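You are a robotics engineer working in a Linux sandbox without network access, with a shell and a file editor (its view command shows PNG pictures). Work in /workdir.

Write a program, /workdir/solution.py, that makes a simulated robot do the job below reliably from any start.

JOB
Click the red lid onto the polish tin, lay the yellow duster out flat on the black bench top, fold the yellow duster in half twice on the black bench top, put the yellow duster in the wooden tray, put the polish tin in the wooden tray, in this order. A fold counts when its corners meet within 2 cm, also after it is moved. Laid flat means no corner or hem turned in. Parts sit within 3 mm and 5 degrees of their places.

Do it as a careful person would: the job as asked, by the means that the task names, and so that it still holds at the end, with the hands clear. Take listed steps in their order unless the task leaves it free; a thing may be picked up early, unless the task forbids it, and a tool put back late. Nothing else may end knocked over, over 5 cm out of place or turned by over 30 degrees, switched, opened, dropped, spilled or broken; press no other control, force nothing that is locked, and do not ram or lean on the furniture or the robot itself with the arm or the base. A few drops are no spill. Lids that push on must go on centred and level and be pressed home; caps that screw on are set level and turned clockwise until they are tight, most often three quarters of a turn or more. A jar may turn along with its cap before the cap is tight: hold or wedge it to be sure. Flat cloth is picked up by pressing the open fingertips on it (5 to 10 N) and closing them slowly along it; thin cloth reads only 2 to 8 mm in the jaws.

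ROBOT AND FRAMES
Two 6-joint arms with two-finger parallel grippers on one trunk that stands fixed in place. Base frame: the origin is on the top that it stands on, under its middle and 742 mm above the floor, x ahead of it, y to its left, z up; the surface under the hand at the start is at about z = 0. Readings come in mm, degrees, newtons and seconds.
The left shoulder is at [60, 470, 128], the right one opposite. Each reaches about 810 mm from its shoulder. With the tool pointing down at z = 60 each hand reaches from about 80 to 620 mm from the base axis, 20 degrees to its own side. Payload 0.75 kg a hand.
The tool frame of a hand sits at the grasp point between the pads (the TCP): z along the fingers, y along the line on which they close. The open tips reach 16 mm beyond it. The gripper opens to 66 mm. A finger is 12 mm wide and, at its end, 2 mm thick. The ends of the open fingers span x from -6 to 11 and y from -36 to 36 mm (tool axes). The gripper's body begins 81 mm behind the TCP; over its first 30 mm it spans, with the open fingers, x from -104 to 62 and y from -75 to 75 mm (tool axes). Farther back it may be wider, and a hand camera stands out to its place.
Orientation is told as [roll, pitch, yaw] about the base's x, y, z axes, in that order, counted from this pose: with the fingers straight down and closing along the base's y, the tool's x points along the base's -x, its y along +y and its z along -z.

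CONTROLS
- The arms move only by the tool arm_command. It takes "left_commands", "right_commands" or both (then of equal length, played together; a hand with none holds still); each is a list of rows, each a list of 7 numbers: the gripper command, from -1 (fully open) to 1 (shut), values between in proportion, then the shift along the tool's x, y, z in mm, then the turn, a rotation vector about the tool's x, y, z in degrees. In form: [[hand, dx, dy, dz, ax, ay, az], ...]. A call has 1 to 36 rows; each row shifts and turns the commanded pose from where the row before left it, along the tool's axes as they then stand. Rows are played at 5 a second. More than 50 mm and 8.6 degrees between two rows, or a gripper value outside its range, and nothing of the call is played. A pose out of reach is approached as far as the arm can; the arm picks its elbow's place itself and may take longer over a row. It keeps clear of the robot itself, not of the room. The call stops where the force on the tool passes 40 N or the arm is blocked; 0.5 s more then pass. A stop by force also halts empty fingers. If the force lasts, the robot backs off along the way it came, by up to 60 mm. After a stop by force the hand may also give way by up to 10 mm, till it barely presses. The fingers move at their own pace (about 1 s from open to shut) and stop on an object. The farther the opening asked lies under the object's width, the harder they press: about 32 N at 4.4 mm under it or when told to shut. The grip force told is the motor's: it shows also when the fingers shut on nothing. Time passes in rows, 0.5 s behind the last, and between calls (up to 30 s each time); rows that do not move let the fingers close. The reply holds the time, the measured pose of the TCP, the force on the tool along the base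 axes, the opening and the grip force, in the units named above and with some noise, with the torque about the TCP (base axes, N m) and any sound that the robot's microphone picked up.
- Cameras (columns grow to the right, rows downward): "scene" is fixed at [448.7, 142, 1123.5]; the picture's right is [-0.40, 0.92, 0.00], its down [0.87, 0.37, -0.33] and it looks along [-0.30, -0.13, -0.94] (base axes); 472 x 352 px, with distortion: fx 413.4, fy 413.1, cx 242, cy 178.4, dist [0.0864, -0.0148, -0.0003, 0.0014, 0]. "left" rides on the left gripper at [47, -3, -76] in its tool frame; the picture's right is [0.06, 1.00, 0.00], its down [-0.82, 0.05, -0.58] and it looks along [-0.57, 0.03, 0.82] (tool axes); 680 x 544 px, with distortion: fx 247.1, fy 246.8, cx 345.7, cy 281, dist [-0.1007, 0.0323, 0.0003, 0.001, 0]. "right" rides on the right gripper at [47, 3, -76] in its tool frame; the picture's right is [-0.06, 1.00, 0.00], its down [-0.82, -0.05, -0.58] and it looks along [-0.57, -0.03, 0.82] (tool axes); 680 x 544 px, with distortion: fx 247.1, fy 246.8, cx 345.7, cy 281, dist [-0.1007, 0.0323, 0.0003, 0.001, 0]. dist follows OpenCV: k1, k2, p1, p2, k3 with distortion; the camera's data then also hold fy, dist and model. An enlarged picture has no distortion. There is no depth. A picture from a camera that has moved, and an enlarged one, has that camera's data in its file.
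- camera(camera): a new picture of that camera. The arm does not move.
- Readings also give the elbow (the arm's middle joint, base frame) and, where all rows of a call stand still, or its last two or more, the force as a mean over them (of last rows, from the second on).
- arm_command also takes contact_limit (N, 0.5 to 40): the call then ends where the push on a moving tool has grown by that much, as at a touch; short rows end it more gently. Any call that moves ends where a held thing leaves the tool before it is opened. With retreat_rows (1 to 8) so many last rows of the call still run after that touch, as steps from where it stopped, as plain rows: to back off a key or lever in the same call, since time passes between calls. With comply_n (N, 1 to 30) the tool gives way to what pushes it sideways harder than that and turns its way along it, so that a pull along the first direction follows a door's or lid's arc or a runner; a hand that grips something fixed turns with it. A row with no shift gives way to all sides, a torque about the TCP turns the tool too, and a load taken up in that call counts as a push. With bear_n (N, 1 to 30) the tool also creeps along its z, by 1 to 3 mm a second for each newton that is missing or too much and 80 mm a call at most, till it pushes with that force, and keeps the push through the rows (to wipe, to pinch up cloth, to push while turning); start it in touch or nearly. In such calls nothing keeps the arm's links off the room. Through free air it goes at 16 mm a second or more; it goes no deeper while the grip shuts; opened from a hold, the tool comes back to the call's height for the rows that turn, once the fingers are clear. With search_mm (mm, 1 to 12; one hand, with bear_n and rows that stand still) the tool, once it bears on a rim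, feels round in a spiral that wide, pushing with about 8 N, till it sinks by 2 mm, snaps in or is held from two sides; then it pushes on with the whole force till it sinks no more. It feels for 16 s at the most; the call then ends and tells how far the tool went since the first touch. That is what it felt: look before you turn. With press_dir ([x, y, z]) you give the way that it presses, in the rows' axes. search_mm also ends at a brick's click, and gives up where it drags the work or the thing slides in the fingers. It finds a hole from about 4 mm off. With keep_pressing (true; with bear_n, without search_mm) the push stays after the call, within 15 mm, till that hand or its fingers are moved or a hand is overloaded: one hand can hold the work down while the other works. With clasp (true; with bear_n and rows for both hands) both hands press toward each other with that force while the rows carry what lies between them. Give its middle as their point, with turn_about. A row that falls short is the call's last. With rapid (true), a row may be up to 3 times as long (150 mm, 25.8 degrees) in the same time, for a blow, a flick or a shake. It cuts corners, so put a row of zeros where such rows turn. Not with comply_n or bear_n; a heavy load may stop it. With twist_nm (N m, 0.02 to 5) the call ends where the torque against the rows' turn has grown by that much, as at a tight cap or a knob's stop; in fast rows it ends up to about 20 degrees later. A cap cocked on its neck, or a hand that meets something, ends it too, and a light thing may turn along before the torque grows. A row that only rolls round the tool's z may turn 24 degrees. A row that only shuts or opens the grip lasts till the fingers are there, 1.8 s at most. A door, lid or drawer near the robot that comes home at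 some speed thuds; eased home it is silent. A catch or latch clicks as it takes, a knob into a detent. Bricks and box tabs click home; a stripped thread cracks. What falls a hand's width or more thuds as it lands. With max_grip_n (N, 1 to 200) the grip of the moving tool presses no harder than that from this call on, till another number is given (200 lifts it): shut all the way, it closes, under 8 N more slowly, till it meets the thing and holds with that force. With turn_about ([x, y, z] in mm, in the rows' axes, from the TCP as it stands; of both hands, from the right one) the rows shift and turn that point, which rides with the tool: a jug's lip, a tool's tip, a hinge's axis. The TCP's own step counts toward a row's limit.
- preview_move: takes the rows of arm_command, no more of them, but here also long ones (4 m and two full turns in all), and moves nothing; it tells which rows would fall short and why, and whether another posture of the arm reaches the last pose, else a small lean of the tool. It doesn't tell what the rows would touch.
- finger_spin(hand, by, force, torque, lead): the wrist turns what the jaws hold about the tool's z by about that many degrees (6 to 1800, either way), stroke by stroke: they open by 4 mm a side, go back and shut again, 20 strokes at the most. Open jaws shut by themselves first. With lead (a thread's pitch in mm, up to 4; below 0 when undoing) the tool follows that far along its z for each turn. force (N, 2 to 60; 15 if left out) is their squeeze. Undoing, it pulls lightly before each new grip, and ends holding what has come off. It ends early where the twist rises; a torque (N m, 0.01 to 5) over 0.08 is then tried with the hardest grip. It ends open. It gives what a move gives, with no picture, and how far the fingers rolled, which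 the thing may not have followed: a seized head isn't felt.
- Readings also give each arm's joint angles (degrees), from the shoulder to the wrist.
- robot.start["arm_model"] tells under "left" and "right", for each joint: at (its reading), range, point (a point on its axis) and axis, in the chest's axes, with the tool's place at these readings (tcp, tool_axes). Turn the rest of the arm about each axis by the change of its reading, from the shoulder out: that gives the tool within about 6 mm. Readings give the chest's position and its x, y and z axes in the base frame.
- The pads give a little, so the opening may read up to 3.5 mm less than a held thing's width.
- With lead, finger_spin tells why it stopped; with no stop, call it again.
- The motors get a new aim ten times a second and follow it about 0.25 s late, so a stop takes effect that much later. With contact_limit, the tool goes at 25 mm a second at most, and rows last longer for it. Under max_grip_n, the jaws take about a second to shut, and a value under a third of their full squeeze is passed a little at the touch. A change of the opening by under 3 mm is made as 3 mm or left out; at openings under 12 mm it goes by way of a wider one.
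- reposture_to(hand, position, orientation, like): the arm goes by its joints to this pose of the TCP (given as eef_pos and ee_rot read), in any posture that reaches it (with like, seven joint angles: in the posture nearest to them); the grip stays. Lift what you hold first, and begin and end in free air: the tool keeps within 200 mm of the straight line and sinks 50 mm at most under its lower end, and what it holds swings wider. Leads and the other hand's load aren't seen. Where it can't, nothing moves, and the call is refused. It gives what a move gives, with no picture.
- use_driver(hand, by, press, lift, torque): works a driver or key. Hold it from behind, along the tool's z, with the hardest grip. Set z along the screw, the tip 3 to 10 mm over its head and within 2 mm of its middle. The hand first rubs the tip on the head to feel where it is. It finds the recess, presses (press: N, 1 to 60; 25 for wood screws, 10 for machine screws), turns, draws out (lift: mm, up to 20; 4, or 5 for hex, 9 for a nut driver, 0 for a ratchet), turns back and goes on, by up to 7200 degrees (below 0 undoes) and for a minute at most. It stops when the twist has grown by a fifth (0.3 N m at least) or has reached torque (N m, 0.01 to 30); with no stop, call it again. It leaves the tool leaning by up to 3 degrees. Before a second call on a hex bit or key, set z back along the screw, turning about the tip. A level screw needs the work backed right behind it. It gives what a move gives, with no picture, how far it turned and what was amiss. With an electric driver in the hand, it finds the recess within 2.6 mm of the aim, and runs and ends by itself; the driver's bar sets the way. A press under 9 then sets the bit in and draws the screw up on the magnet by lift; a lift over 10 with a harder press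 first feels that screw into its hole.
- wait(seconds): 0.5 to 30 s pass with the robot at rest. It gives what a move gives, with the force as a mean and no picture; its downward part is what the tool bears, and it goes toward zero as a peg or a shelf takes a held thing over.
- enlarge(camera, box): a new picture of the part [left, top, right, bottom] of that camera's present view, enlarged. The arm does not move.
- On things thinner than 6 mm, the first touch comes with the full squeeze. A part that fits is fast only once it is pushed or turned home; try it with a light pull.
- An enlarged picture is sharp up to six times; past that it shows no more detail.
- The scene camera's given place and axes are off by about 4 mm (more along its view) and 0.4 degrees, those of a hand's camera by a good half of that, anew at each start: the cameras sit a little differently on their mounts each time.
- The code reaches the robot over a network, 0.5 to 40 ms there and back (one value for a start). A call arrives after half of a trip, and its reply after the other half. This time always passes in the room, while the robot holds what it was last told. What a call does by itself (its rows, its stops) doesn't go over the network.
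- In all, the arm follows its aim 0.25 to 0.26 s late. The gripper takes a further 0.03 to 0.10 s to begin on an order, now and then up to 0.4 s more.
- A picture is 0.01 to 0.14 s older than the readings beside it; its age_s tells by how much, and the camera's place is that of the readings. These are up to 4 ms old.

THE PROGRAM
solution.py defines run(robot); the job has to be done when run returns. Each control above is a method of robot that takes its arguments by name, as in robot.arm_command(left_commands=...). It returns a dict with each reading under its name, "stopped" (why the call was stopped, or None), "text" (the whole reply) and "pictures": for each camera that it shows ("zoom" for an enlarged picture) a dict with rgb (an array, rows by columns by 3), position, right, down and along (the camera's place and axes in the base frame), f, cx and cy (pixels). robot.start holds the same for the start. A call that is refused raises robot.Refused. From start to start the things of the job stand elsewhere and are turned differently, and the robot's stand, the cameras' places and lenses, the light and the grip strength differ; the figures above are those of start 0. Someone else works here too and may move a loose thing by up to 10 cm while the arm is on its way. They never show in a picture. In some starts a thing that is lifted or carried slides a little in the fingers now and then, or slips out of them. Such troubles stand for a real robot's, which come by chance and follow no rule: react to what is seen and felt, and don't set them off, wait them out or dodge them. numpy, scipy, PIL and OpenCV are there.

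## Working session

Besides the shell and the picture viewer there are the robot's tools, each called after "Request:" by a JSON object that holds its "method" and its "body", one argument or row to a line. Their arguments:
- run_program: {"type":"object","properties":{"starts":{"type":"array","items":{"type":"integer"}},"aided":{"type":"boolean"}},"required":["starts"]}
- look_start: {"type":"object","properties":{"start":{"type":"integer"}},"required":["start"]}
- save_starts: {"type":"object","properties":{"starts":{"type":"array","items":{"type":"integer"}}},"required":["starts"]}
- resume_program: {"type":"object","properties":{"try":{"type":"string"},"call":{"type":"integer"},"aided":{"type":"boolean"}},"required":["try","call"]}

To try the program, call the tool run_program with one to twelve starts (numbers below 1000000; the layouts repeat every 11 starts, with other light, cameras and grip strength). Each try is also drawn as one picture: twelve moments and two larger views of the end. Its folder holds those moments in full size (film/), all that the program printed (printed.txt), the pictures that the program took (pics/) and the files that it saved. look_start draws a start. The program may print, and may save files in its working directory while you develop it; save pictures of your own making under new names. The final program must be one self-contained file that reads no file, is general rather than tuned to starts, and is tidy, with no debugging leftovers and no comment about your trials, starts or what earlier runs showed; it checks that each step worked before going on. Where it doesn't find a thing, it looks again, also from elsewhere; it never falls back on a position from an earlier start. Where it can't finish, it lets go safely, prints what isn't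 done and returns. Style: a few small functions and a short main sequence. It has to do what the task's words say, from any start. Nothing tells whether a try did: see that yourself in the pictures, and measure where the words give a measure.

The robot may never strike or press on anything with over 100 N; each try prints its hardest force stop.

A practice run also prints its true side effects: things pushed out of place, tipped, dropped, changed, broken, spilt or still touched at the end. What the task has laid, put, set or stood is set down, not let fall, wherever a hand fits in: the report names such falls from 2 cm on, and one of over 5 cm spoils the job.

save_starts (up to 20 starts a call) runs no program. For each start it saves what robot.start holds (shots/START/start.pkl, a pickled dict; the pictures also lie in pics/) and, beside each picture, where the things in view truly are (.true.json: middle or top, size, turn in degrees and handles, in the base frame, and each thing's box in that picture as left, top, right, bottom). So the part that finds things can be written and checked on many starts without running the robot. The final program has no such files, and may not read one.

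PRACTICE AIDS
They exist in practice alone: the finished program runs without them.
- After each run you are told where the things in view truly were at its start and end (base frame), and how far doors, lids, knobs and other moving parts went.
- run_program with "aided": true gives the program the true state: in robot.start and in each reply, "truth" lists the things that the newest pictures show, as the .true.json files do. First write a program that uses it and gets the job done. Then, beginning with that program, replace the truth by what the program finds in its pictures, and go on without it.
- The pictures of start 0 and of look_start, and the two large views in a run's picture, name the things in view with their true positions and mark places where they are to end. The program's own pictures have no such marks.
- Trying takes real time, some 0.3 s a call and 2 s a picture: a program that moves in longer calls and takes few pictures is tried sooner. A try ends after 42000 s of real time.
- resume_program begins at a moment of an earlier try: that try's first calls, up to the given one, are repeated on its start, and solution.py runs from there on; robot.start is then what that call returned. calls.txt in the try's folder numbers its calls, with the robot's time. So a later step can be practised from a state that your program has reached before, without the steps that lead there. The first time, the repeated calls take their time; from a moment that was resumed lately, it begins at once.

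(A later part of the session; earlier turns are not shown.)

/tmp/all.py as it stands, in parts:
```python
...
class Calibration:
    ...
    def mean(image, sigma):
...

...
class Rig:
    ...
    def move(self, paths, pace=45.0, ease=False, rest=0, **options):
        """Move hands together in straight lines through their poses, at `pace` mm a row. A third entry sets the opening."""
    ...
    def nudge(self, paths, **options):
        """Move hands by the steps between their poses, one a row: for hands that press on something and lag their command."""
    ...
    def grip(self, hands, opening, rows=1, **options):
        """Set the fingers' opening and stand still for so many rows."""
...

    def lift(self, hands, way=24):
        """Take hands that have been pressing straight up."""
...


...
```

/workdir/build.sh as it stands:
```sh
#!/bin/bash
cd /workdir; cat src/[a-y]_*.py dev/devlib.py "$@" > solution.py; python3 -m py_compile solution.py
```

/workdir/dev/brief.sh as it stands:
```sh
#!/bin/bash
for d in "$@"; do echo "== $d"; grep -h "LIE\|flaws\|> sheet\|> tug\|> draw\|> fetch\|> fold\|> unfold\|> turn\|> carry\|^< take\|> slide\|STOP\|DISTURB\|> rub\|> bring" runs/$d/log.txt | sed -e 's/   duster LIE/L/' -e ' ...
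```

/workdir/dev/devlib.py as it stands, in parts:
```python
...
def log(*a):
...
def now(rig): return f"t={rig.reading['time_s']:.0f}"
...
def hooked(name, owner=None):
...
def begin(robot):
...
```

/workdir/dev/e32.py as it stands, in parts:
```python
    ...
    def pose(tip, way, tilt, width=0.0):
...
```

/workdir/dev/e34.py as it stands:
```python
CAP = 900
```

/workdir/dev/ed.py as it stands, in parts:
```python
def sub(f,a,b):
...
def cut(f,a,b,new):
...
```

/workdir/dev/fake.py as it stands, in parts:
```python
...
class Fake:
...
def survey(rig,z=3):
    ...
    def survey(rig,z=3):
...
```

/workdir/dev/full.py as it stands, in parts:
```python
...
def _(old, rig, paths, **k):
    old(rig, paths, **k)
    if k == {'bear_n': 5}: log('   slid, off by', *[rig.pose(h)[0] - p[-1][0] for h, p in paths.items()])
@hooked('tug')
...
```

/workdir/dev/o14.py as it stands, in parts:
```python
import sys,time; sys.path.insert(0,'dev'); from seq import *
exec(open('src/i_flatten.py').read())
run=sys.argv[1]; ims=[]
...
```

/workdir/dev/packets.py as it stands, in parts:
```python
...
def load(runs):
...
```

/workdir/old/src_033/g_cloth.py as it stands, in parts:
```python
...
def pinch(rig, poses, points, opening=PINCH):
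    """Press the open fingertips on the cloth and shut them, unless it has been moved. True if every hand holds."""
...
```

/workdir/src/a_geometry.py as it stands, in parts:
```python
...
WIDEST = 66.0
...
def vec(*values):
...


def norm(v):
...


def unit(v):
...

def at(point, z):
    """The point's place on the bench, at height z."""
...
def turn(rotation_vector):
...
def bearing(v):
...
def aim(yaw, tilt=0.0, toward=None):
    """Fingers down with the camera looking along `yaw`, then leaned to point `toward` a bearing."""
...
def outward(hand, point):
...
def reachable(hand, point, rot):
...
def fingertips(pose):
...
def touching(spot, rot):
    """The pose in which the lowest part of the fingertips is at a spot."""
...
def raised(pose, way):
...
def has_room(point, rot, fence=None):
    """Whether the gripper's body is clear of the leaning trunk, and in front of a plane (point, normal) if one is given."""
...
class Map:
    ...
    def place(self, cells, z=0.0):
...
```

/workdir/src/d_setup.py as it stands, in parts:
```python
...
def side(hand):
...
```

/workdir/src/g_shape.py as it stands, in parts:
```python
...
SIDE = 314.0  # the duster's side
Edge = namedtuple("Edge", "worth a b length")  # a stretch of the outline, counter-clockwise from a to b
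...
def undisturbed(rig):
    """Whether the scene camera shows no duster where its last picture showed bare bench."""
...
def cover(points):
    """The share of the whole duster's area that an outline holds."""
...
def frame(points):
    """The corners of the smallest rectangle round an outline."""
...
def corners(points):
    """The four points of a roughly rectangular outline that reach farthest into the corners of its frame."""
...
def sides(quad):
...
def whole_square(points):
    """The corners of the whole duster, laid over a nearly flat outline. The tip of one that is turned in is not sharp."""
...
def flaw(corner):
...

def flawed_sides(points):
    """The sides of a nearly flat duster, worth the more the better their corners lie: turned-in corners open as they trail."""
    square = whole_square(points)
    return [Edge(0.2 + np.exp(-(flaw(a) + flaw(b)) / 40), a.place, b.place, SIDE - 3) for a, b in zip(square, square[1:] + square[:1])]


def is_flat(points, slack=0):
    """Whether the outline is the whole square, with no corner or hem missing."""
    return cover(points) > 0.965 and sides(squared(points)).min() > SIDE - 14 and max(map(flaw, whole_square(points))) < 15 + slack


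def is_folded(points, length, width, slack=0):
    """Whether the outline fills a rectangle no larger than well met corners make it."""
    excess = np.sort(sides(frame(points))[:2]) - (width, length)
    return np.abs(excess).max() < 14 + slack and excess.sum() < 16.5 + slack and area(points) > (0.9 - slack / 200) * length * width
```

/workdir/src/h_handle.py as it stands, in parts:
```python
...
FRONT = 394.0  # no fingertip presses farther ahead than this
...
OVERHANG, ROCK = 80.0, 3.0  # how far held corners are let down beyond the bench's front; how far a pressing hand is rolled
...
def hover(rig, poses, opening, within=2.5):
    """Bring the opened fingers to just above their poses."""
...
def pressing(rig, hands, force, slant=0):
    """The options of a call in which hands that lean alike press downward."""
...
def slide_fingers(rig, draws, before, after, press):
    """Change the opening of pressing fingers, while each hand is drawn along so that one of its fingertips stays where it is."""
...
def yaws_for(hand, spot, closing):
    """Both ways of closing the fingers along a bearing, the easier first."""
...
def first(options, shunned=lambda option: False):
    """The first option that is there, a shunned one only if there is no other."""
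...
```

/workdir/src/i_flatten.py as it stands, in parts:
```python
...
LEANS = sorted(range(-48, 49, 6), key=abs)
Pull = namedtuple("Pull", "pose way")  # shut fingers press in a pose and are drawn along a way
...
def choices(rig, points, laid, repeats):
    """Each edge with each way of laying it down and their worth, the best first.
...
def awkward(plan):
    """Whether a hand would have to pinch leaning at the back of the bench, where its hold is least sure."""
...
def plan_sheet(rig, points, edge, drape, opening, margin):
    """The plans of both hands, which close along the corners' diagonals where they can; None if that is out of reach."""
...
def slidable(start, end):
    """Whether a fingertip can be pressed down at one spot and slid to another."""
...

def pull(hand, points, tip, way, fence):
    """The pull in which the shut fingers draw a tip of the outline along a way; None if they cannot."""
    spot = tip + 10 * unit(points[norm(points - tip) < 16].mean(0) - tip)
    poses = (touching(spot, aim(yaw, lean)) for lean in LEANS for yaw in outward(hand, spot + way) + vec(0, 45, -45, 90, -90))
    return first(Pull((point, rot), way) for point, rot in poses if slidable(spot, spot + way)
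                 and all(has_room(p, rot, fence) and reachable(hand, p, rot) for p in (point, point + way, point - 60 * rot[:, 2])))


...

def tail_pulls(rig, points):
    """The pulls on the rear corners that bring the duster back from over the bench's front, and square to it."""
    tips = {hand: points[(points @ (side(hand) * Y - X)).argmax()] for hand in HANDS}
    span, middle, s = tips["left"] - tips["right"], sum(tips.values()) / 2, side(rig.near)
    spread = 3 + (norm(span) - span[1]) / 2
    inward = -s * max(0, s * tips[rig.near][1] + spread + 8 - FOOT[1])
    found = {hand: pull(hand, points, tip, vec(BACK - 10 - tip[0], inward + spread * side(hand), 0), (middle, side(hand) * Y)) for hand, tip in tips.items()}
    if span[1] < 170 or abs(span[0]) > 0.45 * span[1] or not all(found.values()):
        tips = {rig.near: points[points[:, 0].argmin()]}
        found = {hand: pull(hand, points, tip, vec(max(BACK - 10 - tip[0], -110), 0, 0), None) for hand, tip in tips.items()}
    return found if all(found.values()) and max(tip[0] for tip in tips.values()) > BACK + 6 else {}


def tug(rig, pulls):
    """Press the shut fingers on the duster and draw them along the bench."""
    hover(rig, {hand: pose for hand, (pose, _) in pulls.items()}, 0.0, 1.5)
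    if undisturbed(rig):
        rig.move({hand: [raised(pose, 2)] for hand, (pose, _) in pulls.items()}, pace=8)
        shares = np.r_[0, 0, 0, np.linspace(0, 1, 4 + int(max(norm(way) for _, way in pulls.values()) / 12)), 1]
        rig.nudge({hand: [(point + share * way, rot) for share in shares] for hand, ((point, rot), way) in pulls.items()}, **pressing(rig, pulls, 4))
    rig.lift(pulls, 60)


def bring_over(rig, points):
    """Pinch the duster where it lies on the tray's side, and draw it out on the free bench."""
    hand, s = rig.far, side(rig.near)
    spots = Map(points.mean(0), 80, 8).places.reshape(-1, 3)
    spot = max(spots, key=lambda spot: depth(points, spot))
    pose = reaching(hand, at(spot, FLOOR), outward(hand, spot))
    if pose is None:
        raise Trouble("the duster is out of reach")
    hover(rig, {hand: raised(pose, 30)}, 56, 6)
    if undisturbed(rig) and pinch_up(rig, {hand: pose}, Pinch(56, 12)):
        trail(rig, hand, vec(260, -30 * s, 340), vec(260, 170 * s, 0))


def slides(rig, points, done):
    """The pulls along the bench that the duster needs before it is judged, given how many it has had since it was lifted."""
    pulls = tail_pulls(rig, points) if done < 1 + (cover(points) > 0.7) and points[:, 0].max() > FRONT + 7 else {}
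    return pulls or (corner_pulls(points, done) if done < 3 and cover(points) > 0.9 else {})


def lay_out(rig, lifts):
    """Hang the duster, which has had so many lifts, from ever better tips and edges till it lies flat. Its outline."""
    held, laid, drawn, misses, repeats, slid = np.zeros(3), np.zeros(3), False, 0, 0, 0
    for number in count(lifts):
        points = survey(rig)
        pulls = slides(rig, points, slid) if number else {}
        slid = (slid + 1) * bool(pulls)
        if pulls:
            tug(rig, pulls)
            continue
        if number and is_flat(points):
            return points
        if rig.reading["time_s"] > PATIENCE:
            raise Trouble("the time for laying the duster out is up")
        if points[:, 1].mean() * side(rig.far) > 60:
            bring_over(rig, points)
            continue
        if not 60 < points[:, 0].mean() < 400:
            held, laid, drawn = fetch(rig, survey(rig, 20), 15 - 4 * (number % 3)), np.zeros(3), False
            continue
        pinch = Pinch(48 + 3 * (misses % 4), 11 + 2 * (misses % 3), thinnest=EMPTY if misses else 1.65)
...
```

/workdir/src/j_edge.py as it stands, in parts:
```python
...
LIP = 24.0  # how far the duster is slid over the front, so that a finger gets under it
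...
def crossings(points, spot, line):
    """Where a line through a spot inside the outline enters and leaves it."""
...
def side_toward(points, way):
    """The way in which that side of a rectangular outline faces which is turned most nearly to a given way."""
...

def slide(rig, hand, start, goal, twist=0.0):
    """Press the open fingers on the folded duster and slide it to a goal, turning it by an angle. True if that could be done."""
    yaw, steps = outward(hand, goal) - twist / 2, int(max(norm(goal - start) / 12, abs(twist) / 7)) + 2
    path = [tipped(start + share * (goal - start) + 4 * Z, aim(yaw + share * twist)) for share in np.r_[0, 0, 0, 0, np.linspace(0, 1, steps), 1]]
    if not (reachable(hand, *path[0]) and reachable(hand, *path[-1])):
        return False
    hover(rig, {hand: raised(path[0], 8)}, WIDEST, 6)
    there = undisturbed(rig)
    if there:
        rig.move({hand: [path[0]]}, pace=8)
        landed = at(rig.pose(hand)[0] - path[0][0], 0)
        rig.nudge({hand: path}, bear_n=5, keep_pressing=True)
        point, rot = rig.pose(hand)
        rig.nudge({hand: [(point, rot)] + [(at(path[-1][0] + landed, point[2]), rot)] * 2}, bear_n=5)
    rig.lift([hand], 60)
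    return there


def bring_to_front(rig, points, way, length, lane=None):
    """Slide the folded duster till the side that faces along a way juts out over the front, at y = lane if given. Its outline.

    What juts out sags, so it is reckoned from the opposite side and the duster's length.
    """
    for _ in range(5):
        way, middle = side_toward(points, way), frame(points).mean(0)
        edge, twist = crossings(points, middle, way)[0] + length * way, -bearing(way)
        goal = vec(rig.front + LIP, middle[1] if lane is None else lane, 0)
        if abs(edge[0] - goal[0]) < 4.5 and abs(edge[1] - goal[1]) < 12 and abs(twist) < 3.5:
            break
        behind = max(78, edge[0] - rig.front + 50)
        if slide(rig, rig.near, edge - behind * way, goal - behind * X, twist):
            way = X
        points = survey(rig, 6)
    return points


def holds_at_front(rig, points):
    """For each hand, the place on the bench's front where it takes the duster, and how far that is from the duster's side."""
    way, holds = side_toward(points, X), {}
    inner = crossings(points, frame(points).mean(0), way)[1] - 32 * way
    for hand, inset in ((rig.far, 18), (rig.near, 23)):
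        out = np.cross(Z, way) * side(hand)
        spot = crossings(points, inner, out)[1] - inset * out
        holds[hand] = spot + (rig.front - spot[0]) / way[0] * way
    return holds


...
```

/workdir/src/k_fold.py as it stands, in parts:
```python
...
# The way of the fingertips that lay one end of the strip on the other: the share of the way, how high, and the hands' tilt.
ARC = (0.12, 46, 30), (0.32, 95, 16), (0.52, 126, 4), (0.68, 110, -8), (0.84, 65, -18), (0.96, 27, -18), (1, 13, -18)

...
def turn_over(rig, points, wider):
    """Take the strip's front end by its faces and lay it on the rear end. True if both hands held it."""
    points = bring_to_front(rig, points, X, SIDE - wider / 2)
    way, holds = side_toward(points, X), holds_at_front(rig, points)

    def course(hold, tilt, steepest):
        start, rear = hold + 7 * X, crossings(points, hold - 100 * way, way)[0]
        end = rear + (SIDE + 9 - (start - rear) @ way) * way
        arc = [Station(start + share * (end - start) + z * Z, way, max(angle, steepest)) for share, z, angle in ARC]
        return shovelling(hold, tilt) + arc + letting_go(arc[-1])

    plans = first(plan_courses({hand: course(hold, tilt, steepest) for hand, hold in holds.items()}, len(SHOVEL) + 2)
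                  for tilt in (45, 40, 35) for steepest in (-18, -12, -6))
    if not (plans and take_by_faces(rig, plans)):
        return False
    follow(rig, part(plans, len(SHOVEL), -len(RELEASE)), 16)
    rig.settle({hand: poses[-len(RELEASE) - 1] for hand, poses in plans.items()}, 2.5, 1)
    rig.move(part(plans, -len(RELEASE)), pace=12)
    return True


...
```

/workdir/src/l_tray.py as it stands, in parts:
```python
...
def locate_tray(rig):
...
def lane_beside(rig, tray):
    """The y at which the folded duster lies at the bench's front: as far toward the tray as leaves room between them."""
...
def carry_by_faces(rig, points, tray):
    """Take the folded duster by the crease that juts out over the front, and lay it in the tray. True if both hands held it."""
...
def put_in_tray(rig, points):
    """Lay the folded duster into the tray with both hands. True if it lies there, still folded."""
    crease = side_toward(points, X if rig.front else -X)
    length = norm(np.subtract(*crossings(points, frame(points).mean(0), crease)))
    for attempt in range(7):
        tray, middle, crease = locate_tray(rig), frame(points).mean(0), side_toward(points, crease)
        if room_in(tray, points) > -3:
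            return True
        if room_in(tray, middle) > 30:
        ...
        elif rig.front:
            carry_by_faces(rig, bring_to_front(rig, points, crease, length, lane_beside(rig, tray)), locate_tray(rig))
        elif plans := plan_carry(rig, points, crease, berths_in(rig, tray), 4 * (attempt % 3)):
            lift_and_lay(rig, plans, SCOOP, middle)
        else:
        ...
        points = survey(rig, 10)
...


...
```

```bash
cd /workdir; cp -r src old/src_060; cat > /tmp/p1.py <<'E'
import sys; sys.path.insert(0,'dev')
from ed import *
g,i,j,k,l='src/g_shape.py','src/i_flatten.py','src/j_edge.py','src/k_fold.py','src/l_tray.py'
cut(g,'def flawed_sides','def is_folded','''def flawed_sides(points):
    """The sides of a nearly flat duster, worth the more the worse their corners lie: held corners come to the front, where they can be mended."""
    square = whole_square(points)
    return [Edge(0.3 + sum(np.interp([flaw(a), flaw(b)], (8, 22), (0, 1))), a.place, b.place, SIDE - 3) for a, b in zip(square, square[1:] + square[:1])]


def is_flat(points, slack=0):
    """Whether the outline is the whole square, with no corner or hem missing."""
    return cover(points) > 0.97 - slack / 500 and sides(corners(points)).min() > SIDE - 15 - slack and max(map(flaw, whole_square(points))) < 13 + slack


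''')
cut(i,'def pull(','def tail_pulls','''def pull_in(hand, poses, way, fence):
    """The pull along a way from the first of the poses that leaves the hand room for it."""
    return first(Pull((point, rot), way) for point, rot in poses
                 if all(has_room(p, rot, fence) and reachable(hand, p, rot) for p in (point, point + way, point - 60 * rot[:, 2])))


def pull(hand, points, tip, way, fence):
    """The pull in which the shut fingers draw a tip of the outline along a way; None if they cannot."""
    spot = tip + 10 * unit(points[norm(points - tip) < 16].mean(0) - tip)
    poses = (touching(spot, aim(yaw, lean)) for lean in LEANS for yaw in outward(hand, spot + way) + vec(0, 45, -45, 90, -90))
    return pull_in(hand, poses, way, fence) if slidable(spot, spot + way) else None


def corner_pull(hand, points, corner, fence):
    """The pull that draws a wrinkled corner out to its place."""
    if corner.sharp and norm(corner.place - corner.tip) < 55:
        return pull(hand, points, corner.tip, corner.place - corner.tip + 8 * corner.out, fence)
    return None


def corner_stroke(hand, points, corner, fence):
    """The pull in which one fingertip holds the cloth down while the other irons a curled corner outward.

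    This is for the front corners: those at the back are mostly turned under, and would only be creased.
    """
    spot, roll = corner.place - max(57, 2 * corner.short + 14) * corner.out, turn(ROCK / 2 * np.cross(corner.out, Z))
    poses = (touching(spot, roll @ aim(yaw, lean)) for lean in LEANS for yaw in yaws_for(hand, spot, bearing(corner.out)))
    return pull_in(hand, poses, WIDEST / 2 * corner.out, fence) if corner.out[0] > 0.3 and corner.short < 40 and corner.place[0] < FRONT + 12 else None


def mendings(points, mend, least):
    """For each hand, what mends the worst corner on its side that has at least such a flaw."""
    square, found = whole_square(points), {}
    middle = np.mean([corner.place for corner in square], 0)
    for corner in sorted(square, key=flaw):
        hand = "left" if corner.out[1] > 0 else "right"
        if flaw(corner) > least and (option := mend(hand, points, corner, (middle, side(hand) * Y))):
            found[hand] = option
    return found


''')
cut(i,'def tug(','def bring_over','''def press_on(rig, pulls):
    """Set the shut fingers on the duster where their pulls begin. True if it still lay there."""
    hover(rig, {hand: pose for hand, (pose, _) in pulls.items()}, 0.0, 1.5)
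    there = undisturbed(rig)
    if there:
        rig.move({hand: [raised(pose, 2)] for hand, (pose, _) in pulls.items()}, pace=8)
    return there


def tug(rig, pulls):
    """Press the shut fingers on the duster and draw them along the bench."""
    if press_on(rig, pulls):
        shares = np.r_[0, 0, 0, np.linspace(0, 1, 4 + int(max(norm(way) for _, way in pulls.values()) / 12)), 1]
        rig.nudge({hand: [(point + share * way, rot) for share in shares] for hand, ((point, rot), way) in pulls.items()}, **pressing(rig, pulls, 4))
    rig.lift(pulls, 60)


def iron(rig, pulls):
    """Press the shut fingers on the duster and spread them, so that the outer one of each hand sweeps along its way."""
    if press_on(rig, pulls):
        press = pressing(rig, pulls, 4)
        rig.grip(pulls, 0, 5, keep_pressing=True, **press)
        for before, after in ((0, WIDEST / 2), (WIDEST / 2, WIDEST)):
            slide_fingers(rig, {hand: -unit(way) for hand, (_, way) in pulls.items()}, before, after, {**press, "keep_pressing": True})
    rig.lift(pulls, 60)


''')
cut(i,'def slides(','def lay_out','''def touch_up(rig, points, done):
    """Do on the bench what the duster needs before it is judged, and note it among what is `done` since it was lifted. True if there was something."""
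    if done.count("tail") < 1 + (cover(points) > 0.7) and points[:, 0].max() > FRONT + 7 and (pulls := tail_pulls(rig, points)):
        tug(rig, pulls)
        done.append("tail")
        return True
    square = whole_square(points) if cover(points) > 0.9 else []
    mendable = all(corner.sharp or corner.out[0] > 0 for corner in square)
    for name, mend, least, act in (("ears", corner_stroke, 20, iron), ("wrinkles", corner_pull, 10, tug),
                                   ("curls", corner_stroke, 11, iron), ("last wrinkles", corner_pull, 12, tug)):
        if square and name not in done and (mendable or act is iron) and (pulls := mendings(points, mend, least)):
            act(rig, pulls)
            done.append(name)
            return True
    return False


''')
sub(i,'''    held, laid, drawn, misses, repeats, slid = np.zeros(3), np.zeros(3), False, 0, 0, 0
    for number in count(lifts):
        points = survey(rig)
        pulls = slides(rig, points, slid) if number else {}
        slid = (slid + 1) * bool(pulls)
        if pulls:
            tug(rig, pulls)
            continue
        if number and is_flat(points):
            return points
''','''    held, laid, drawn, misses, repeats, done = np.zeros(3), np.zeros(3), False, 0, 0, []
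    for number in count(lifts):
        points = survey(rig)
        if number and touch_up(rig, points, done):
            continue
        done = []
        if number and is_flat(points, np.interp(number, (35, 65), (0, 8))):
            return points
''')
cut(j,'def slide(','def holds_at_front','''def slide(rig, hand, start, goal, twist=0.0):
    """Press the open fingers on the folded duster and slide it to a goal, turning it by an angle. True if that could be done."""
    yaw, steps = outward(hand, goal) - twist / 2, int(max(norm(goal - start) / 12, abs(twist) / 7)) + 2
    paths = ([touching(start + share * (goal - start) + 4 * Z, aim(yaw + share * twist, lean)) for share in np.r_[0, 0, 0, 0, np.linspace(0, 1, steps), 1]]
             for lean in (0, 8, 16, 24, 32))
    path = first(path for path in paths if reachable(hand, *path[0]) and reachable(hand, *path[-1]))
    if path is None:
        return False
    hover(rig, {hand: raised(path[0], 8)}, WIDEST, 6)
    there = undisturbed(rig)
    if there:
        rig.move({hand: [path[0]]}, pace=8)
        landed, press = at(rig.pose(hand)[0] - path[0][0], 0), pressing(rig, [hand], 5)
        rig.nudge({hand: path}, keep_pressing=True, **press)
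        point, rot = rig.pose(hand)
        rig.nudge({hand: [(point, rot)] + [(at(path[-1][0] + landed, point[2]), rot)] * 2}, **press)
    rig.lift([hand], 60)
    return there


def bring_to_front(rig, points, way, length, lane=None):
    """Slide the folded duster till the side that faces along a way juts out over the front, at y = lane if given. Its outline, or None.

    What juts out sags, so it is reckoned from the opposite side and the duster's length.
    """
    for leeway in (1, 1, 1, 1.3, 1.6, 2):
        way, middle = side_toward(points, way), frame(points).mean(0)
        edge, twist = crossings(points, middle, way)[0] + length * way, -bearing(way)
        goal = vec(rig.front + LIP, middle[1] if lane is None else lane, 0)
        if max(abs(edge[0] - goal[0]) / 4.5, abs(edge[1] - goal[1]) / 12, abs(twist) / 3.5) < leeway:
            return points
        behind = max(78, edge[0] - rig.front + 50)
        if slide(rig, rig.near, edge - behind * way, goal - behind * X, twist):
            way = X
        points = survey(rig, 6)
    return None


''')
sub(k,'''    points = bring_to_front(rig, points, X, SIDE - wider / 2)
''','''    points = bring_to_front(rig, points, X, SIDE - wider / 2)
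    if points is None:
        return False
''')
sub(k,'(0.32, 95, 16), (0.52, 126, 4), (0.68, 110, -8), (0.84, 65, -18), (0.96, 27, -18)','(0.32, 104, 16), (0.52, 140, 4), (0.68, 126, -8), (0.84, 88, -18), (0.96, 34, -18)')
sub(k,'end = rear + (SIDE + 9 - (start - rear) @ way) * way','end = rear + (SIDE + 7 - (start - rear) @ way) * way + 4 * side(rig.near) * Y')
sub(l,'''            carry_by_faces(rig, bring_to_front(rig, points, crease, length, lane_beside(rig, tray)), locate_tray(rig))
''','''            if (jutting := bring_to_front(rig, points, crease, length, lane_beside(rig, tray))) is not None:
                carry_by_faces(rig, jutting, locate_tray(rig))
''')
E
python3 /tmp/p1.py; cat dev/fake.py | head -70; grep -n " 36[6-8]\.[0-9] s\| 42[3-6]\.[0-9] s" runs/060_start220/calls.txt
```

```text
"""dry run: an ideal arm without physics, to catch coding errors and poses out of reach"""
import pickle, sys, os, runpy, numpy as np, json, glob
os.makedirs('/tmp/dry_start%s'%sys.argv[1],exist_ok=True); os.chdir('/tmp/dry_start%s'%sys.argv[1]); open('log.txt','w')
S=runpy.run_path('/workdir/solution.py'); G=S['run'].__globals__; globals().update({k:v for k,v in G.items() if not k.startswith('__')})
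class Fake:
    class Refused(Exception): pass
    def __init__(s,n):
        s.start=pickle.load(open(f'/workdir/shots/{n}/start.pkl','rb')); s.T=json.load(open(f'/workdir/shots/{n}/pics/000_scene.true.json'))['things']
        s.r=dict(s.start); s.r.update(text='heard: snap',stopped=None); s.P={h:(vec(*s.r[h+'_eef_pos']),Rotation.from_euler('xyz',s.r[h+'_ee_rot'],degrees=True).as_matrix()@FINGERS_DOWN) for h in HANDS}; s.q={h:inverse(h,*s.P[h]) for h in HANDS}; s.n=0; s.thick=55
    def arm_command(s,rapid=False,**k):
        s.n+=1; json.dumps(k)
        for h in HANDS:
            rows=k.get(h+'_commands')
            if not rows: continue
            assert len(rows)<=36; p,R=s.P[h]; assert not (rapid and 'bear_n' in k)
            for r in rows:
                assert norm(vec(*r[1:4]))<=(150 if rapid else 50) and norm(vec(*r[4:]))<=(25.8 if rapid else 8.6),r
                p=p+R@r[1:4]; R=R@turn(r[4:]); q=inverse(h,p,R,s.q[h][3])
                if np.any(q<vec(-174,-104,16,-174,-104,-174)) or np.any(q>vec(172,70,170,172,125,172)) or np.abs(q-s.q[h]).max()>35: print('call',s.n,'t',round(s.r['time_s'],1),h,'LIMIT',p,q,s.q[h])
                if not has_room(p,R): print('t',round(s.r['time_s'],1),h,'TRUNK',p,round(min(norm(b[:2]+0.24*(b[2]-50)*X[:2]) for b in p+BODY@R.T)))
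                s.q[h]=q
            s.P[h]=p,R; n=len(rows); m=-1 if h=='left' else 1
            s.r.update({h+'_eef_pos':p.tolist(),h+'_ee_rot':Rotation.from_matrix(R@FINGERS_DOWN).as_euler('xyz',degrees=True).tolist(),h+'_joint angles':[m*q[0],q[1],0,q[2],m*q[3],q[4],m*q[5]],h+'_gripper_width':max(s.thick,33*(1-rows[-1][0]))})
        s.r['time_s']+=n*0.2+0.5; return dict(s.r)
    def camera(s,camera): return dict(s.r)
    def wait(s,seconds): s.r['time_s']+=seconds; return dict(s.r)
    def enlarge(s,camera,box): return {'pictures':{'zoom':s.start['pictures'][camera]}}
f=Fake(int(sys.argv[1])); where={t['name']:vec(*t.get('centre',t.get('top',[0,0,0]))) for t in f.T}; s=1 if int(sys.argv[1])%11==7 else -1
G['calibrate']=lambda rig:None; Rig.PLAY=np.zeros(6)
G['undisturbed']=lambda *a:True
G['find_front']=lambda rig:None if s>0 else 407.
G['find_round']=lambda pic,thing,*a,**k:(at(where.get('polish tin lid' if thing.name=='red lid' else 'polish tin',vec(300,300*s,0)),thing.top),thing.radius)
G['lid_in_hand']=lambda rig,hand,pic,held:held
old_down=G['set_down']
def set_down(rig,hand,spot,h): old_down(rig,hand,spot,h); where['polish tin']=spot
G['set_down']=set_down
old_pack=G['pack_tin']
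def rect(c,w,h,a=0):
    Q=[c+turn(a*Z)@vec(i*w/2,j*h/2,0) for i,j in((1,1),(-1,1),(-1,-1),(1,-1))]
    return evened(np.concatenate([np.linspace(Q[k-1],Q[k],120,endpoint=False) for k in range(4)]))
heap=rect(at(where['yellow duster'],0),110,200); tray=G['locate_tray'](type('R',(Rig,),{'near':'left' if s>0 else 'right'})(Fake(int(sys.argv[1]))))
seq=[heap,heap,rect(vec(240,170*s,0),90,280,10),rect(vec(240,170*s,0),230,290,20),rect(vec(235,170*s,0),310,310,3),rect(vec(233,92*s,0),312,155,2),rect(vec(252,70*s,0),157,157,-2)]
if s<0: seq=seq[:-1]+[rect(vec(274,92*s,0),312,155,0),rect(vec(196,92*s,0),157,157,-2),rect(vec(352,G['lane_beside'](type('R',(),{'front':407.,'far':'left'}),tray),0),157,157,0)]
seq+=[rect(tray.middle+35*tray.length,157,157,bearing(tray.length))]+[rect(tray.middle+78*tray.length-37*tray.across,150,150,bearing(tray.length))]*7
if os.environ.get('SEQ'): seq=eval(os.environ['SEQ'])+[seq[-1]]*9; f.thick=3
def survey(rig,z=3):
    park(rig,rest=2); f.thick=3 if len(seq)>7 else 55; log('survey',now(rig),len(seq)); return seq.pop(0)
G['survey']=survey
if len(sys.argv)>2:
    rng=np.random.default_rng(1)
    seq=[pickle.load(open(x,'rb'))[0] for d in sys.argv[2:] for x in sorted(glob.glob('/workdir/runs/'+d+'/t_*lie.pkl'))]
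    def survey(rig,z=3):
        park(rig,rest=2); f.thick=rng.choice([3,3,3,3,3,1.2,6.5]); log('survey',now(rig),len(seq)); G['PATIENCE']=G['CAP']=1e9
        if not seq: raise Trouble('end of replay')
        return seq.pop(0).copy()
    G['survey']=survey
G['run'](f); print('time',round(f.r['time_s']),'calls',f.n,'left',len(seq))
274:274 366.6 s arm_command
275:275 366.7 s camera
276:276 366.7 s enlarge
277:277 366.8 s camera
321:321 424.8 s arm_command
322:322 424.8 s enlarge
323:323 424.9 s camera
```

```bash
cd /workdir; cat >> dev/full.py <<'E'
@hooked('iron')
def _(old, rig, pulls):
    log(f'> iron {now(rig)}', *[f"{h} pull at {fingertips(p)[:2]} way {w[:2]} lean {np.degrees(np.arccos(-p[1][2, 2])):.0f};" for h, (p, w) in pulls.items()]); old(rig, pulls)
E
sed -i 's/> tug\\|/> tug\\|> iron\\|/' dev/brief.sh; sed -i "s/if k == {'bear_n': 5}:/if k.get('bear_n') == 5 and 'keep_pressing' not in k:/" dev/full.py
./build.sh dev/full.py dev/e34.py; for n in 0 7; do python3 dev/fake.py $n | tail -3; done; python3 dev/fake.py 3 060_start223 060_start228 060_start240 | tail -20; grep -c "> iron" /tmp/dry_start3/log.txt; grep "> iron" /tmp/dry_start3/log.txt | head -20; grep "> sheet \*x" /tmp/dry_start3/log.txt | awk '{print $5}' | tr '\n' ' '
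```

```text
time 253 calls 140 left 4
time 245 calls 140 left 4
call 907 t 1721.6 right LIMIT [ 306.3 -251.6   22.9] [ 44.4  -3.4 146.1 -41.2   7.2  42.9] [ 39.5  -3.5 146.3  29.3   6.  -28.2]
t 1748.7 left TRUNK [108.3 -15.   21.1] 42
t 1748.7 left TRUNK [108.3 -15.   21.1] 42
t 1872.1 left TRUNK [103.8 -37.6  21.4] 40
t 1872.1 left TRUNK [103.8 -37.6  21.4] 40
t 1883.5 left TRUNK [ 97.  -28.7 225.8] 28
t 1883.5 left TRUNK [ 93.5 -26.8 242.4] 22
t 1883.5 left TRUNK [ 89.9 -24.9 258.9] 21
t 1883.5 left TRUNK [ 86.4 -23.  275.5] 30
t 1988.0 left TRUNK [ 81.2 -42.6 234. ] 30
t 1988.0 left TRUNK [ 74.9 -36.2 258.7] 31
t 1988.0 left TRUNK [ 38.1 -49.3 318.4] 40
t 1988.0 left TRUNK [ 37.1 -56.7 318.4] 41
t 2026.5 left TRUNK [110.2 -14.2  19.4] 40
t 2026.5 left TRUNK [110.2 -14.2  19.4] 40
t 2032.0 left TRUNK [ 97.2  -6.7 230.6] 33
t 2032.0 left TRUNK [ 92.1  -5.5 250.6] 27
t 2032.0 left TRUNK [ 86.9  -4.3 270.7] 31
Stopped, as end of replay: the duster is not folded and in the tray; the tin is not in the tray
time 2048 calls 1078 left 0
10
> iron t=139 right pull at [ 333.9 -272.8] way [ 23.1 -23.5] lean 30;
> iron t=299 left pull at [345.8 -52.3] way [23.6 23. ] lean 18;
> iron t=329 right pull at [ 344.6 -290.2] way [ 22.8 -23.8] lean 18;
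> iron t=555 left pull at [352.9 -71.3] way [24.3 22.4] lean 24;
> iron t=599 left pull at [335.2 -77.3] way [23.6 23. ] lean 18;
> iron t=1017 right pull at [ 358.3 -286.5] way [ 23.3 -23.4] lean 18;
> iron t=1031 right pull at [ 358.1 -287.4] way [ 23.2 -23.5] lean 18;
> iron t=1104 right pull at [ 358.6 -343.4] way [ 20.5 -25.9] lean 6;
> iron t=1916 right pull at [ 326.4 -288.5] way [ 21.9 -24.7] lean 18;
> iron t=1956 right pull at [ 343.7 -289.9] way [ 23.4 -23.3] lean 18;
-86 -89 -88 -0 -86 -87 -87 -87 -93 -89 -9 -83 -92 -90 
```

```bash
cd /workdir; awk '{ if (match($0,/t=17[012][0-9]/)) print }' /tmp/dry_start3/log.txt | cut -c1-250; cat > dev/o45.py <<'E'
import sys,glob,pickle,re,numpy as np
exec(''.join(open(f).read() for f in sorted(glob.glob('src/[a-y]_*.py'))))
np.set_printoptions(precision=1, suppress=True, linewidth=200)
rig=type('R',(),{'near':'right','far':'left'})
for f in ('060_start223/t_08','060_start223/t_10','060_start223/t_18','060_start223/t_20','060_start240/t_27','060_start220/t_31','060_start228/t_17'):
    pts=pickle.load(open('runs/'+f+'lie.pkl','rb'))[0]
    print(f,[(int(c.place[0]),int(c.place[1]),round(flaw(c))) for c in whole_square(pts)])
    for worth,edge,drape in choices(rig,pts,np.zeros(3),0):
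        p=plan_sheet(rig,pts,edge,drape,48,5)
        print('   %.2f twist %.0f drag %.0f'%(worth,drape.twist,drape.drag), p and [(h,fingertips(pl.pinch)[:2],round(np.degrees(np.arccos(-pl.pinch[1][2,2]))),bool(awkward(pl))) for h,pl in p[0].items()])
E
python3 dev/o45.py
```

```text
survey t=1714 15
   pinch t=1726 (48, 11, 0, 1.65, (0, inf), 0) True left at [326.5 -41.1] closing 40 lean 26 w=3.0 right at [ 313.3 -246.7] closing 130 lean 32 w=3.0
060_start223/t_08 [(390, 10, 8), (77, 33, 0), (54, -279, 22), (367, -302, 6)]
   1.28 twist 94 drag 104 None
   0.38 twist 4 drag 70 [('left', array([96.2,  3.9]), 10, False), ('right', array([  87.5, -251.2]), 14, False)]
   0.38 twist -86 drag 70 None
   0.33 twist -86 drag 104 [('left', array([102.4,  18.4]), 8, False), ('right', array([356.3, -16.1]), 16, False)]
   0.33 twist 4 drag 104 [('left', array([363.2, -24.1]), 18, False), ('right', array([ 345.4, -265.5]), 18, False)]
   0.10 twist 94 drag 70 [('left', array([359.5, -19.9]), 0, False), ('right', array([102.4,  18.4]), 8, False)]
060_start223/t_10 [(387, -6, 1), (73, 1, 21), (65, -312, 0), (378, -320, 6)]
   1.26 twist -89 drag 104 [('left', array([102.2, -31.8]), 4, False), ('right', array([357.3, -30.2]), 14, False)]
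   0.38 twist 91 drag 70 [('left', array([360.7, -33.8]), 2, False), ('right', array([104.7, -26.7]), 14, False)]
   0.38 twist 1 drag 70 [('left', array([ 99.7, -32.5]), 18, False), ('right', array([  90.1, -284.3]), 12, False)]
   0.30 twist 91 drag 104 None
   0.30 twist 1 drag 104 [('left', array([363.3, -36.5]), 14, False), ('right', array([ 354.8, -282.3]), 18, False)]
   0.09 twist -89 drag 70 None
060_start223/t_18 [(388, -25, 5), (75, -2, 0), (51, -315, 22), (365, -338, 5)]
   1.29 twist 94 drag 104 None
   0.39 twist 4 drag 70 [('left', array([102.2, -14.2]), 2, False), ('right', array([  82.6, -285.6]), 16, False)]
   0.39 twist -86 drag 70 None
   0.30 twist -86 drag 104 [('left', array([102.2, -14.2]), 2, False), ('right', array([354.3, -47.9]), 16, False)]
   0.30 twist 4 drag 104 [('left', array([360.4, -55. ]), 14, False), ('right', array([ 346.1, -301.7]), 18, False)]
   0.09 twist 94 drag 70 [('left', array([358.7, -53.1]), 6, False), ('right', array([102.2, -14.2]), 2, False)]
060_start223/t_20 [(392, -13, 1), (78, 3, 46), (61, -309, 1), (374, -327, 7)]
   1.30 twist -87 drag 104 [('left', array([135.1, -36.1]), 14, False), ('right', array([363.8, -37.8]), 12, False)]
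   0.39 twist 93 drag 70 [('left', array([367.1, -41.5]), 4, False), ('right', array([119.9, -44. ]), 0, False)]
   0.39 twist 3 drag 70 [('left', array([131.9, -39. ]), 0, False), ('right', array([  87.8, -282.9]), 12, False)]
   0.30 twist 93 drag 104 None
   0.30 twist 3 drag 104 [('left', array([369.6, -44.3]), 16, False), ('right', array([ 352.7, -289. ]), 18, False)]
   0.09 twist -87 drag 70 None
060_start240/t_27 [(379, -333, 13), (379, -19, 10), (65, -20, 7), (65, -334, 33)]
   1.76 twist -92 drag 104 [('left', array([ 91.8, -57.3]), 4, False), ('right', array([334.7, -48.5]), 20, False)]
   1.24 twist -2 drag 104 [('left', array([344.6, -58.8]), 24, False), ('right', array([ 353.4, -291.6]), 18, False)]
   1.16 twist -90 drag 104 [('left', array([ 97. , -47.5]), 10, False), ('right', array([337.2, -50.5]), 10, False)]
   1.04 twist 1 drag 104 [('left', array([356.9, -79.5]), 26, False), ('right', array([ 357.5, -288. ]), 32, False)]
   1.03 twist 90 drag 104 None
   0.80 twist 93 drag 104 None
   0.74 twist -2 drag 104 [('left', array([344.2, -58.8]), 16, False), ('right', array([ 355. , -289.9]), 26, False)]
   0.53 twist 88 drag 70 [('left', array([340.1, -53.6]), 4, False), ('right', array([ 97.9, -45.2]), 18, False)]
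   0.46 twist -87 drag 104 [('left', array([ 91.2, -57.8]), 2, False), ('right', array([335.8, -50.2]), 18, False)]
   0.38 twist -1 drag 70 [('left', array([ 91.8, -57.3]), 4, False), ('right', array([  93.9, -282.3]), 0, False)]
   0.35 twist 90 drag 70 [('left', array([340.3, -53.6]), 4, False), ('right', array([ 72.6, -60.4]), 10, False)]
   0.31 twist -90 drag 70 None
   0.24 twist -87 drag 70 None
   0.23 twist -85 drag 104 [('left', array([ 94.7, -52.4]), 0, False), ('right', array([350. , -73.9]), 12, False)]
   0.22 twist -6 drag 104 [('left', array([346.6, -60. ]), 22, False), ('right', array([ 352.9, -291.4]), 22, False)]
   0.15 twist -5 drag 70 [('left', array([ 92.9, -56.3]), 4, False), ('right', array([ 106.1, -293.3]), 0, False)]
   0.14 twist 93 drag 70 [('left', array([340.4, -55.3]), 4, False), ('right', array([ 74.8, -60.3]), 6, False)]
   0.07 twist 95 drag 70 [('left', array([359.4, -67.2]), 16, False), ('right', array([ 96.3, -49.6]), 10, False)]
060_start220/t_31 [(380, -319, 8), (368, -6, 9), (54, -18, 29), (67, -332, 0)]
   1.38 twist -92 drag 104 [('left', array([ 89.3, -57.6]), 6, False), ('right', array([340.2, -38. ]), 14, False)]
   0.41 twist 88 drag 70 [('left', array([343.4, -41. ]), 0, False), ('right', array([ 91.9, -51.3]), 16, False)]
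   0.40 twist -2 drag 104 [('left', array([347.9, -45.2]), 20, False), ('right', array([ 353.7, -286.1]), 18, False)]
   0.39 twist -2 drag 70 [('left', array([ 82.1, -63. ]), 14, False), ('right', array([  87.4, -301.8]), 14, False)]
   0.31 twist 88 drag 104 None
   0.09 twist -92 drag 70 None
060_start228/t_17 [(397, -19, 3), (83, -18, 33), (82, -332, 11), (396, -333, 33)]
   1.22 twist 1 drag 104 [('left', array([373.3, -50.5]), 24, False), ('right', array([ 372.4, -277.5]), 22, False)]
   1.13 twist -91 drag 104 [('left', array([127., -55.]), 0, False), ('right', array([362.4, -40.8]), 26, False)]
   1.03 twist -90 drag 104 [('left', array([163.9, -47.8]), 6, False), ('right', array([360.3, -37.5]), 38, False)]
   0.99 twist -92 drag 104 [('left', array([136.7, -55.7]), 0, False), ('right', array([360.8, -39.4]), 34, False)]
   0.95 twist 90 drag 104 None
   0.69 twist -95 drag 104 [('left', array([114.9, -65.5]), 0, False), ('right', array([365.3, -43.1]), 16, False)]
   0.62 twist 4 drag 104 [('left', array([371.2, -48.9]), 20, False), ('right', array([ 356.9, -289.2]), 16, False)]
   0.60 twist 87 drag 104 None
   0.40 twist 85 drag 104 None
   0.34 twist 89 drag 70 [('left', array([390.1, -48.1]), 16, False), ('right', array([130.4, -51.4]), 16, False)]
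   0.34 twist 6 drag 104 [('left', array([369.2, -48.1]), 16, False), ('right', array([ 346.9, -298.5]), 14, False)]
   0.31 twist 90 drag 70 [('left', array([389.1, -48.2]), 16, False), ('right', array([168.5, -43.2]), 28, False)]
   0.30 twist 88 drag 70 [('left', array([390.1, -48.1]), 16, False), ('right', array([139.6, -52.5]), 14, False)]
   0.29 twist -90 drag 70 None
   0.28 twist -1 drag 70 [('left', array([113.9, -67.5]), 0, False), ('right', array([ 115.7, -297.9]), 4, False)]
   0.21 twist 85 drag 70 [('left', array([370.6, -47.5]), 6, False), ('right', array([117.7, -62.1]), 14, False)]
   0.18 twist -93 drag 70 None
   0.12 twist 3 drag 70 [('left', array([126., -56.]), 0, False), ('right', array([ 117.6, -300.8]), 0, False)]
   0.12 twist -95 drag 70 None
   0.05 twist 8 drag 70 [('left', array([138.9, -49.7]), 12, False), ('right', array([ 118.6, -301.8]), 0, False)]
   0.05 twist 11 drag 70 [('left', array([156.6, -52.1]), 0, False), ('right', array([ 115.8, -298.7]), 16, False)]
```

```bash
cd /workdir; wc -l src/*.py; cat build.sh; ls dev | head -100; ls -d tries/* 2>/dev/null | tail -5; ls
```

```text
  241 src/a_geometry.py
  124 src/b_calib.py
  141 src/c_rig.py
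   64 src/d_setup.py
  103 src/e_find.py
  157 src/f_tin.py
  135 src/g_shape.py
  191 src/h_handle.py
  247 src/i_flatten.py
  139 src/j_edge.py
   94 src/k_fold.py
  131 src/l_tray.py
   40 src/m_main.py
 1807 total
#!/bin/bash
cd /workdir; cat src/[a-y]_*.py dev/devlib.py "$@" > solution.py; python3 -m py_compile solution.py
ba.py
brief.sh
cached.py
caltest.py
camerr.py
devlib.py
devlib_cached.py
dry33.sh
e18.py
e19.py
e20.py
e21.py
e22.py
e23.py
e24.py
e25.py
e26.py
e27.py
e28.py
e29.py
e30.py
e31.py
e32.py
e33.py
e34.py
e35.py
e36.py
ed.py
fake.py
fake2.py
fake3.py
fake4.py
fit.py
fr.py
full.py
lib0.py
mont.py
o1.py
o10.py
o11.py
o12.py
o13.py
o14.py
o15.py
o16.py
o17.py
o18.py
o19.py
o2.py
o20.py
o21.py
o22.py
o23.py
o24.py
o25.py
o26.py
o27.py
o28.py
o29.py
o3.py
o30.py
o31.py
o32.py
o33.py
o34.py
o35.py
o36.py
o37.py
o38.py
o39.py
o4.py
o40.py
o41.py
o42.py
o43.py
o44.py
o45.py
o5.py
o6.py
o7.py
o8.py
o9.py
packets.py
seq.py
sheet.py
t1.py
tiles.py
__pycache__
build.sh
dev
old
pics
runs
shots
solution.py
src
start0
v
```

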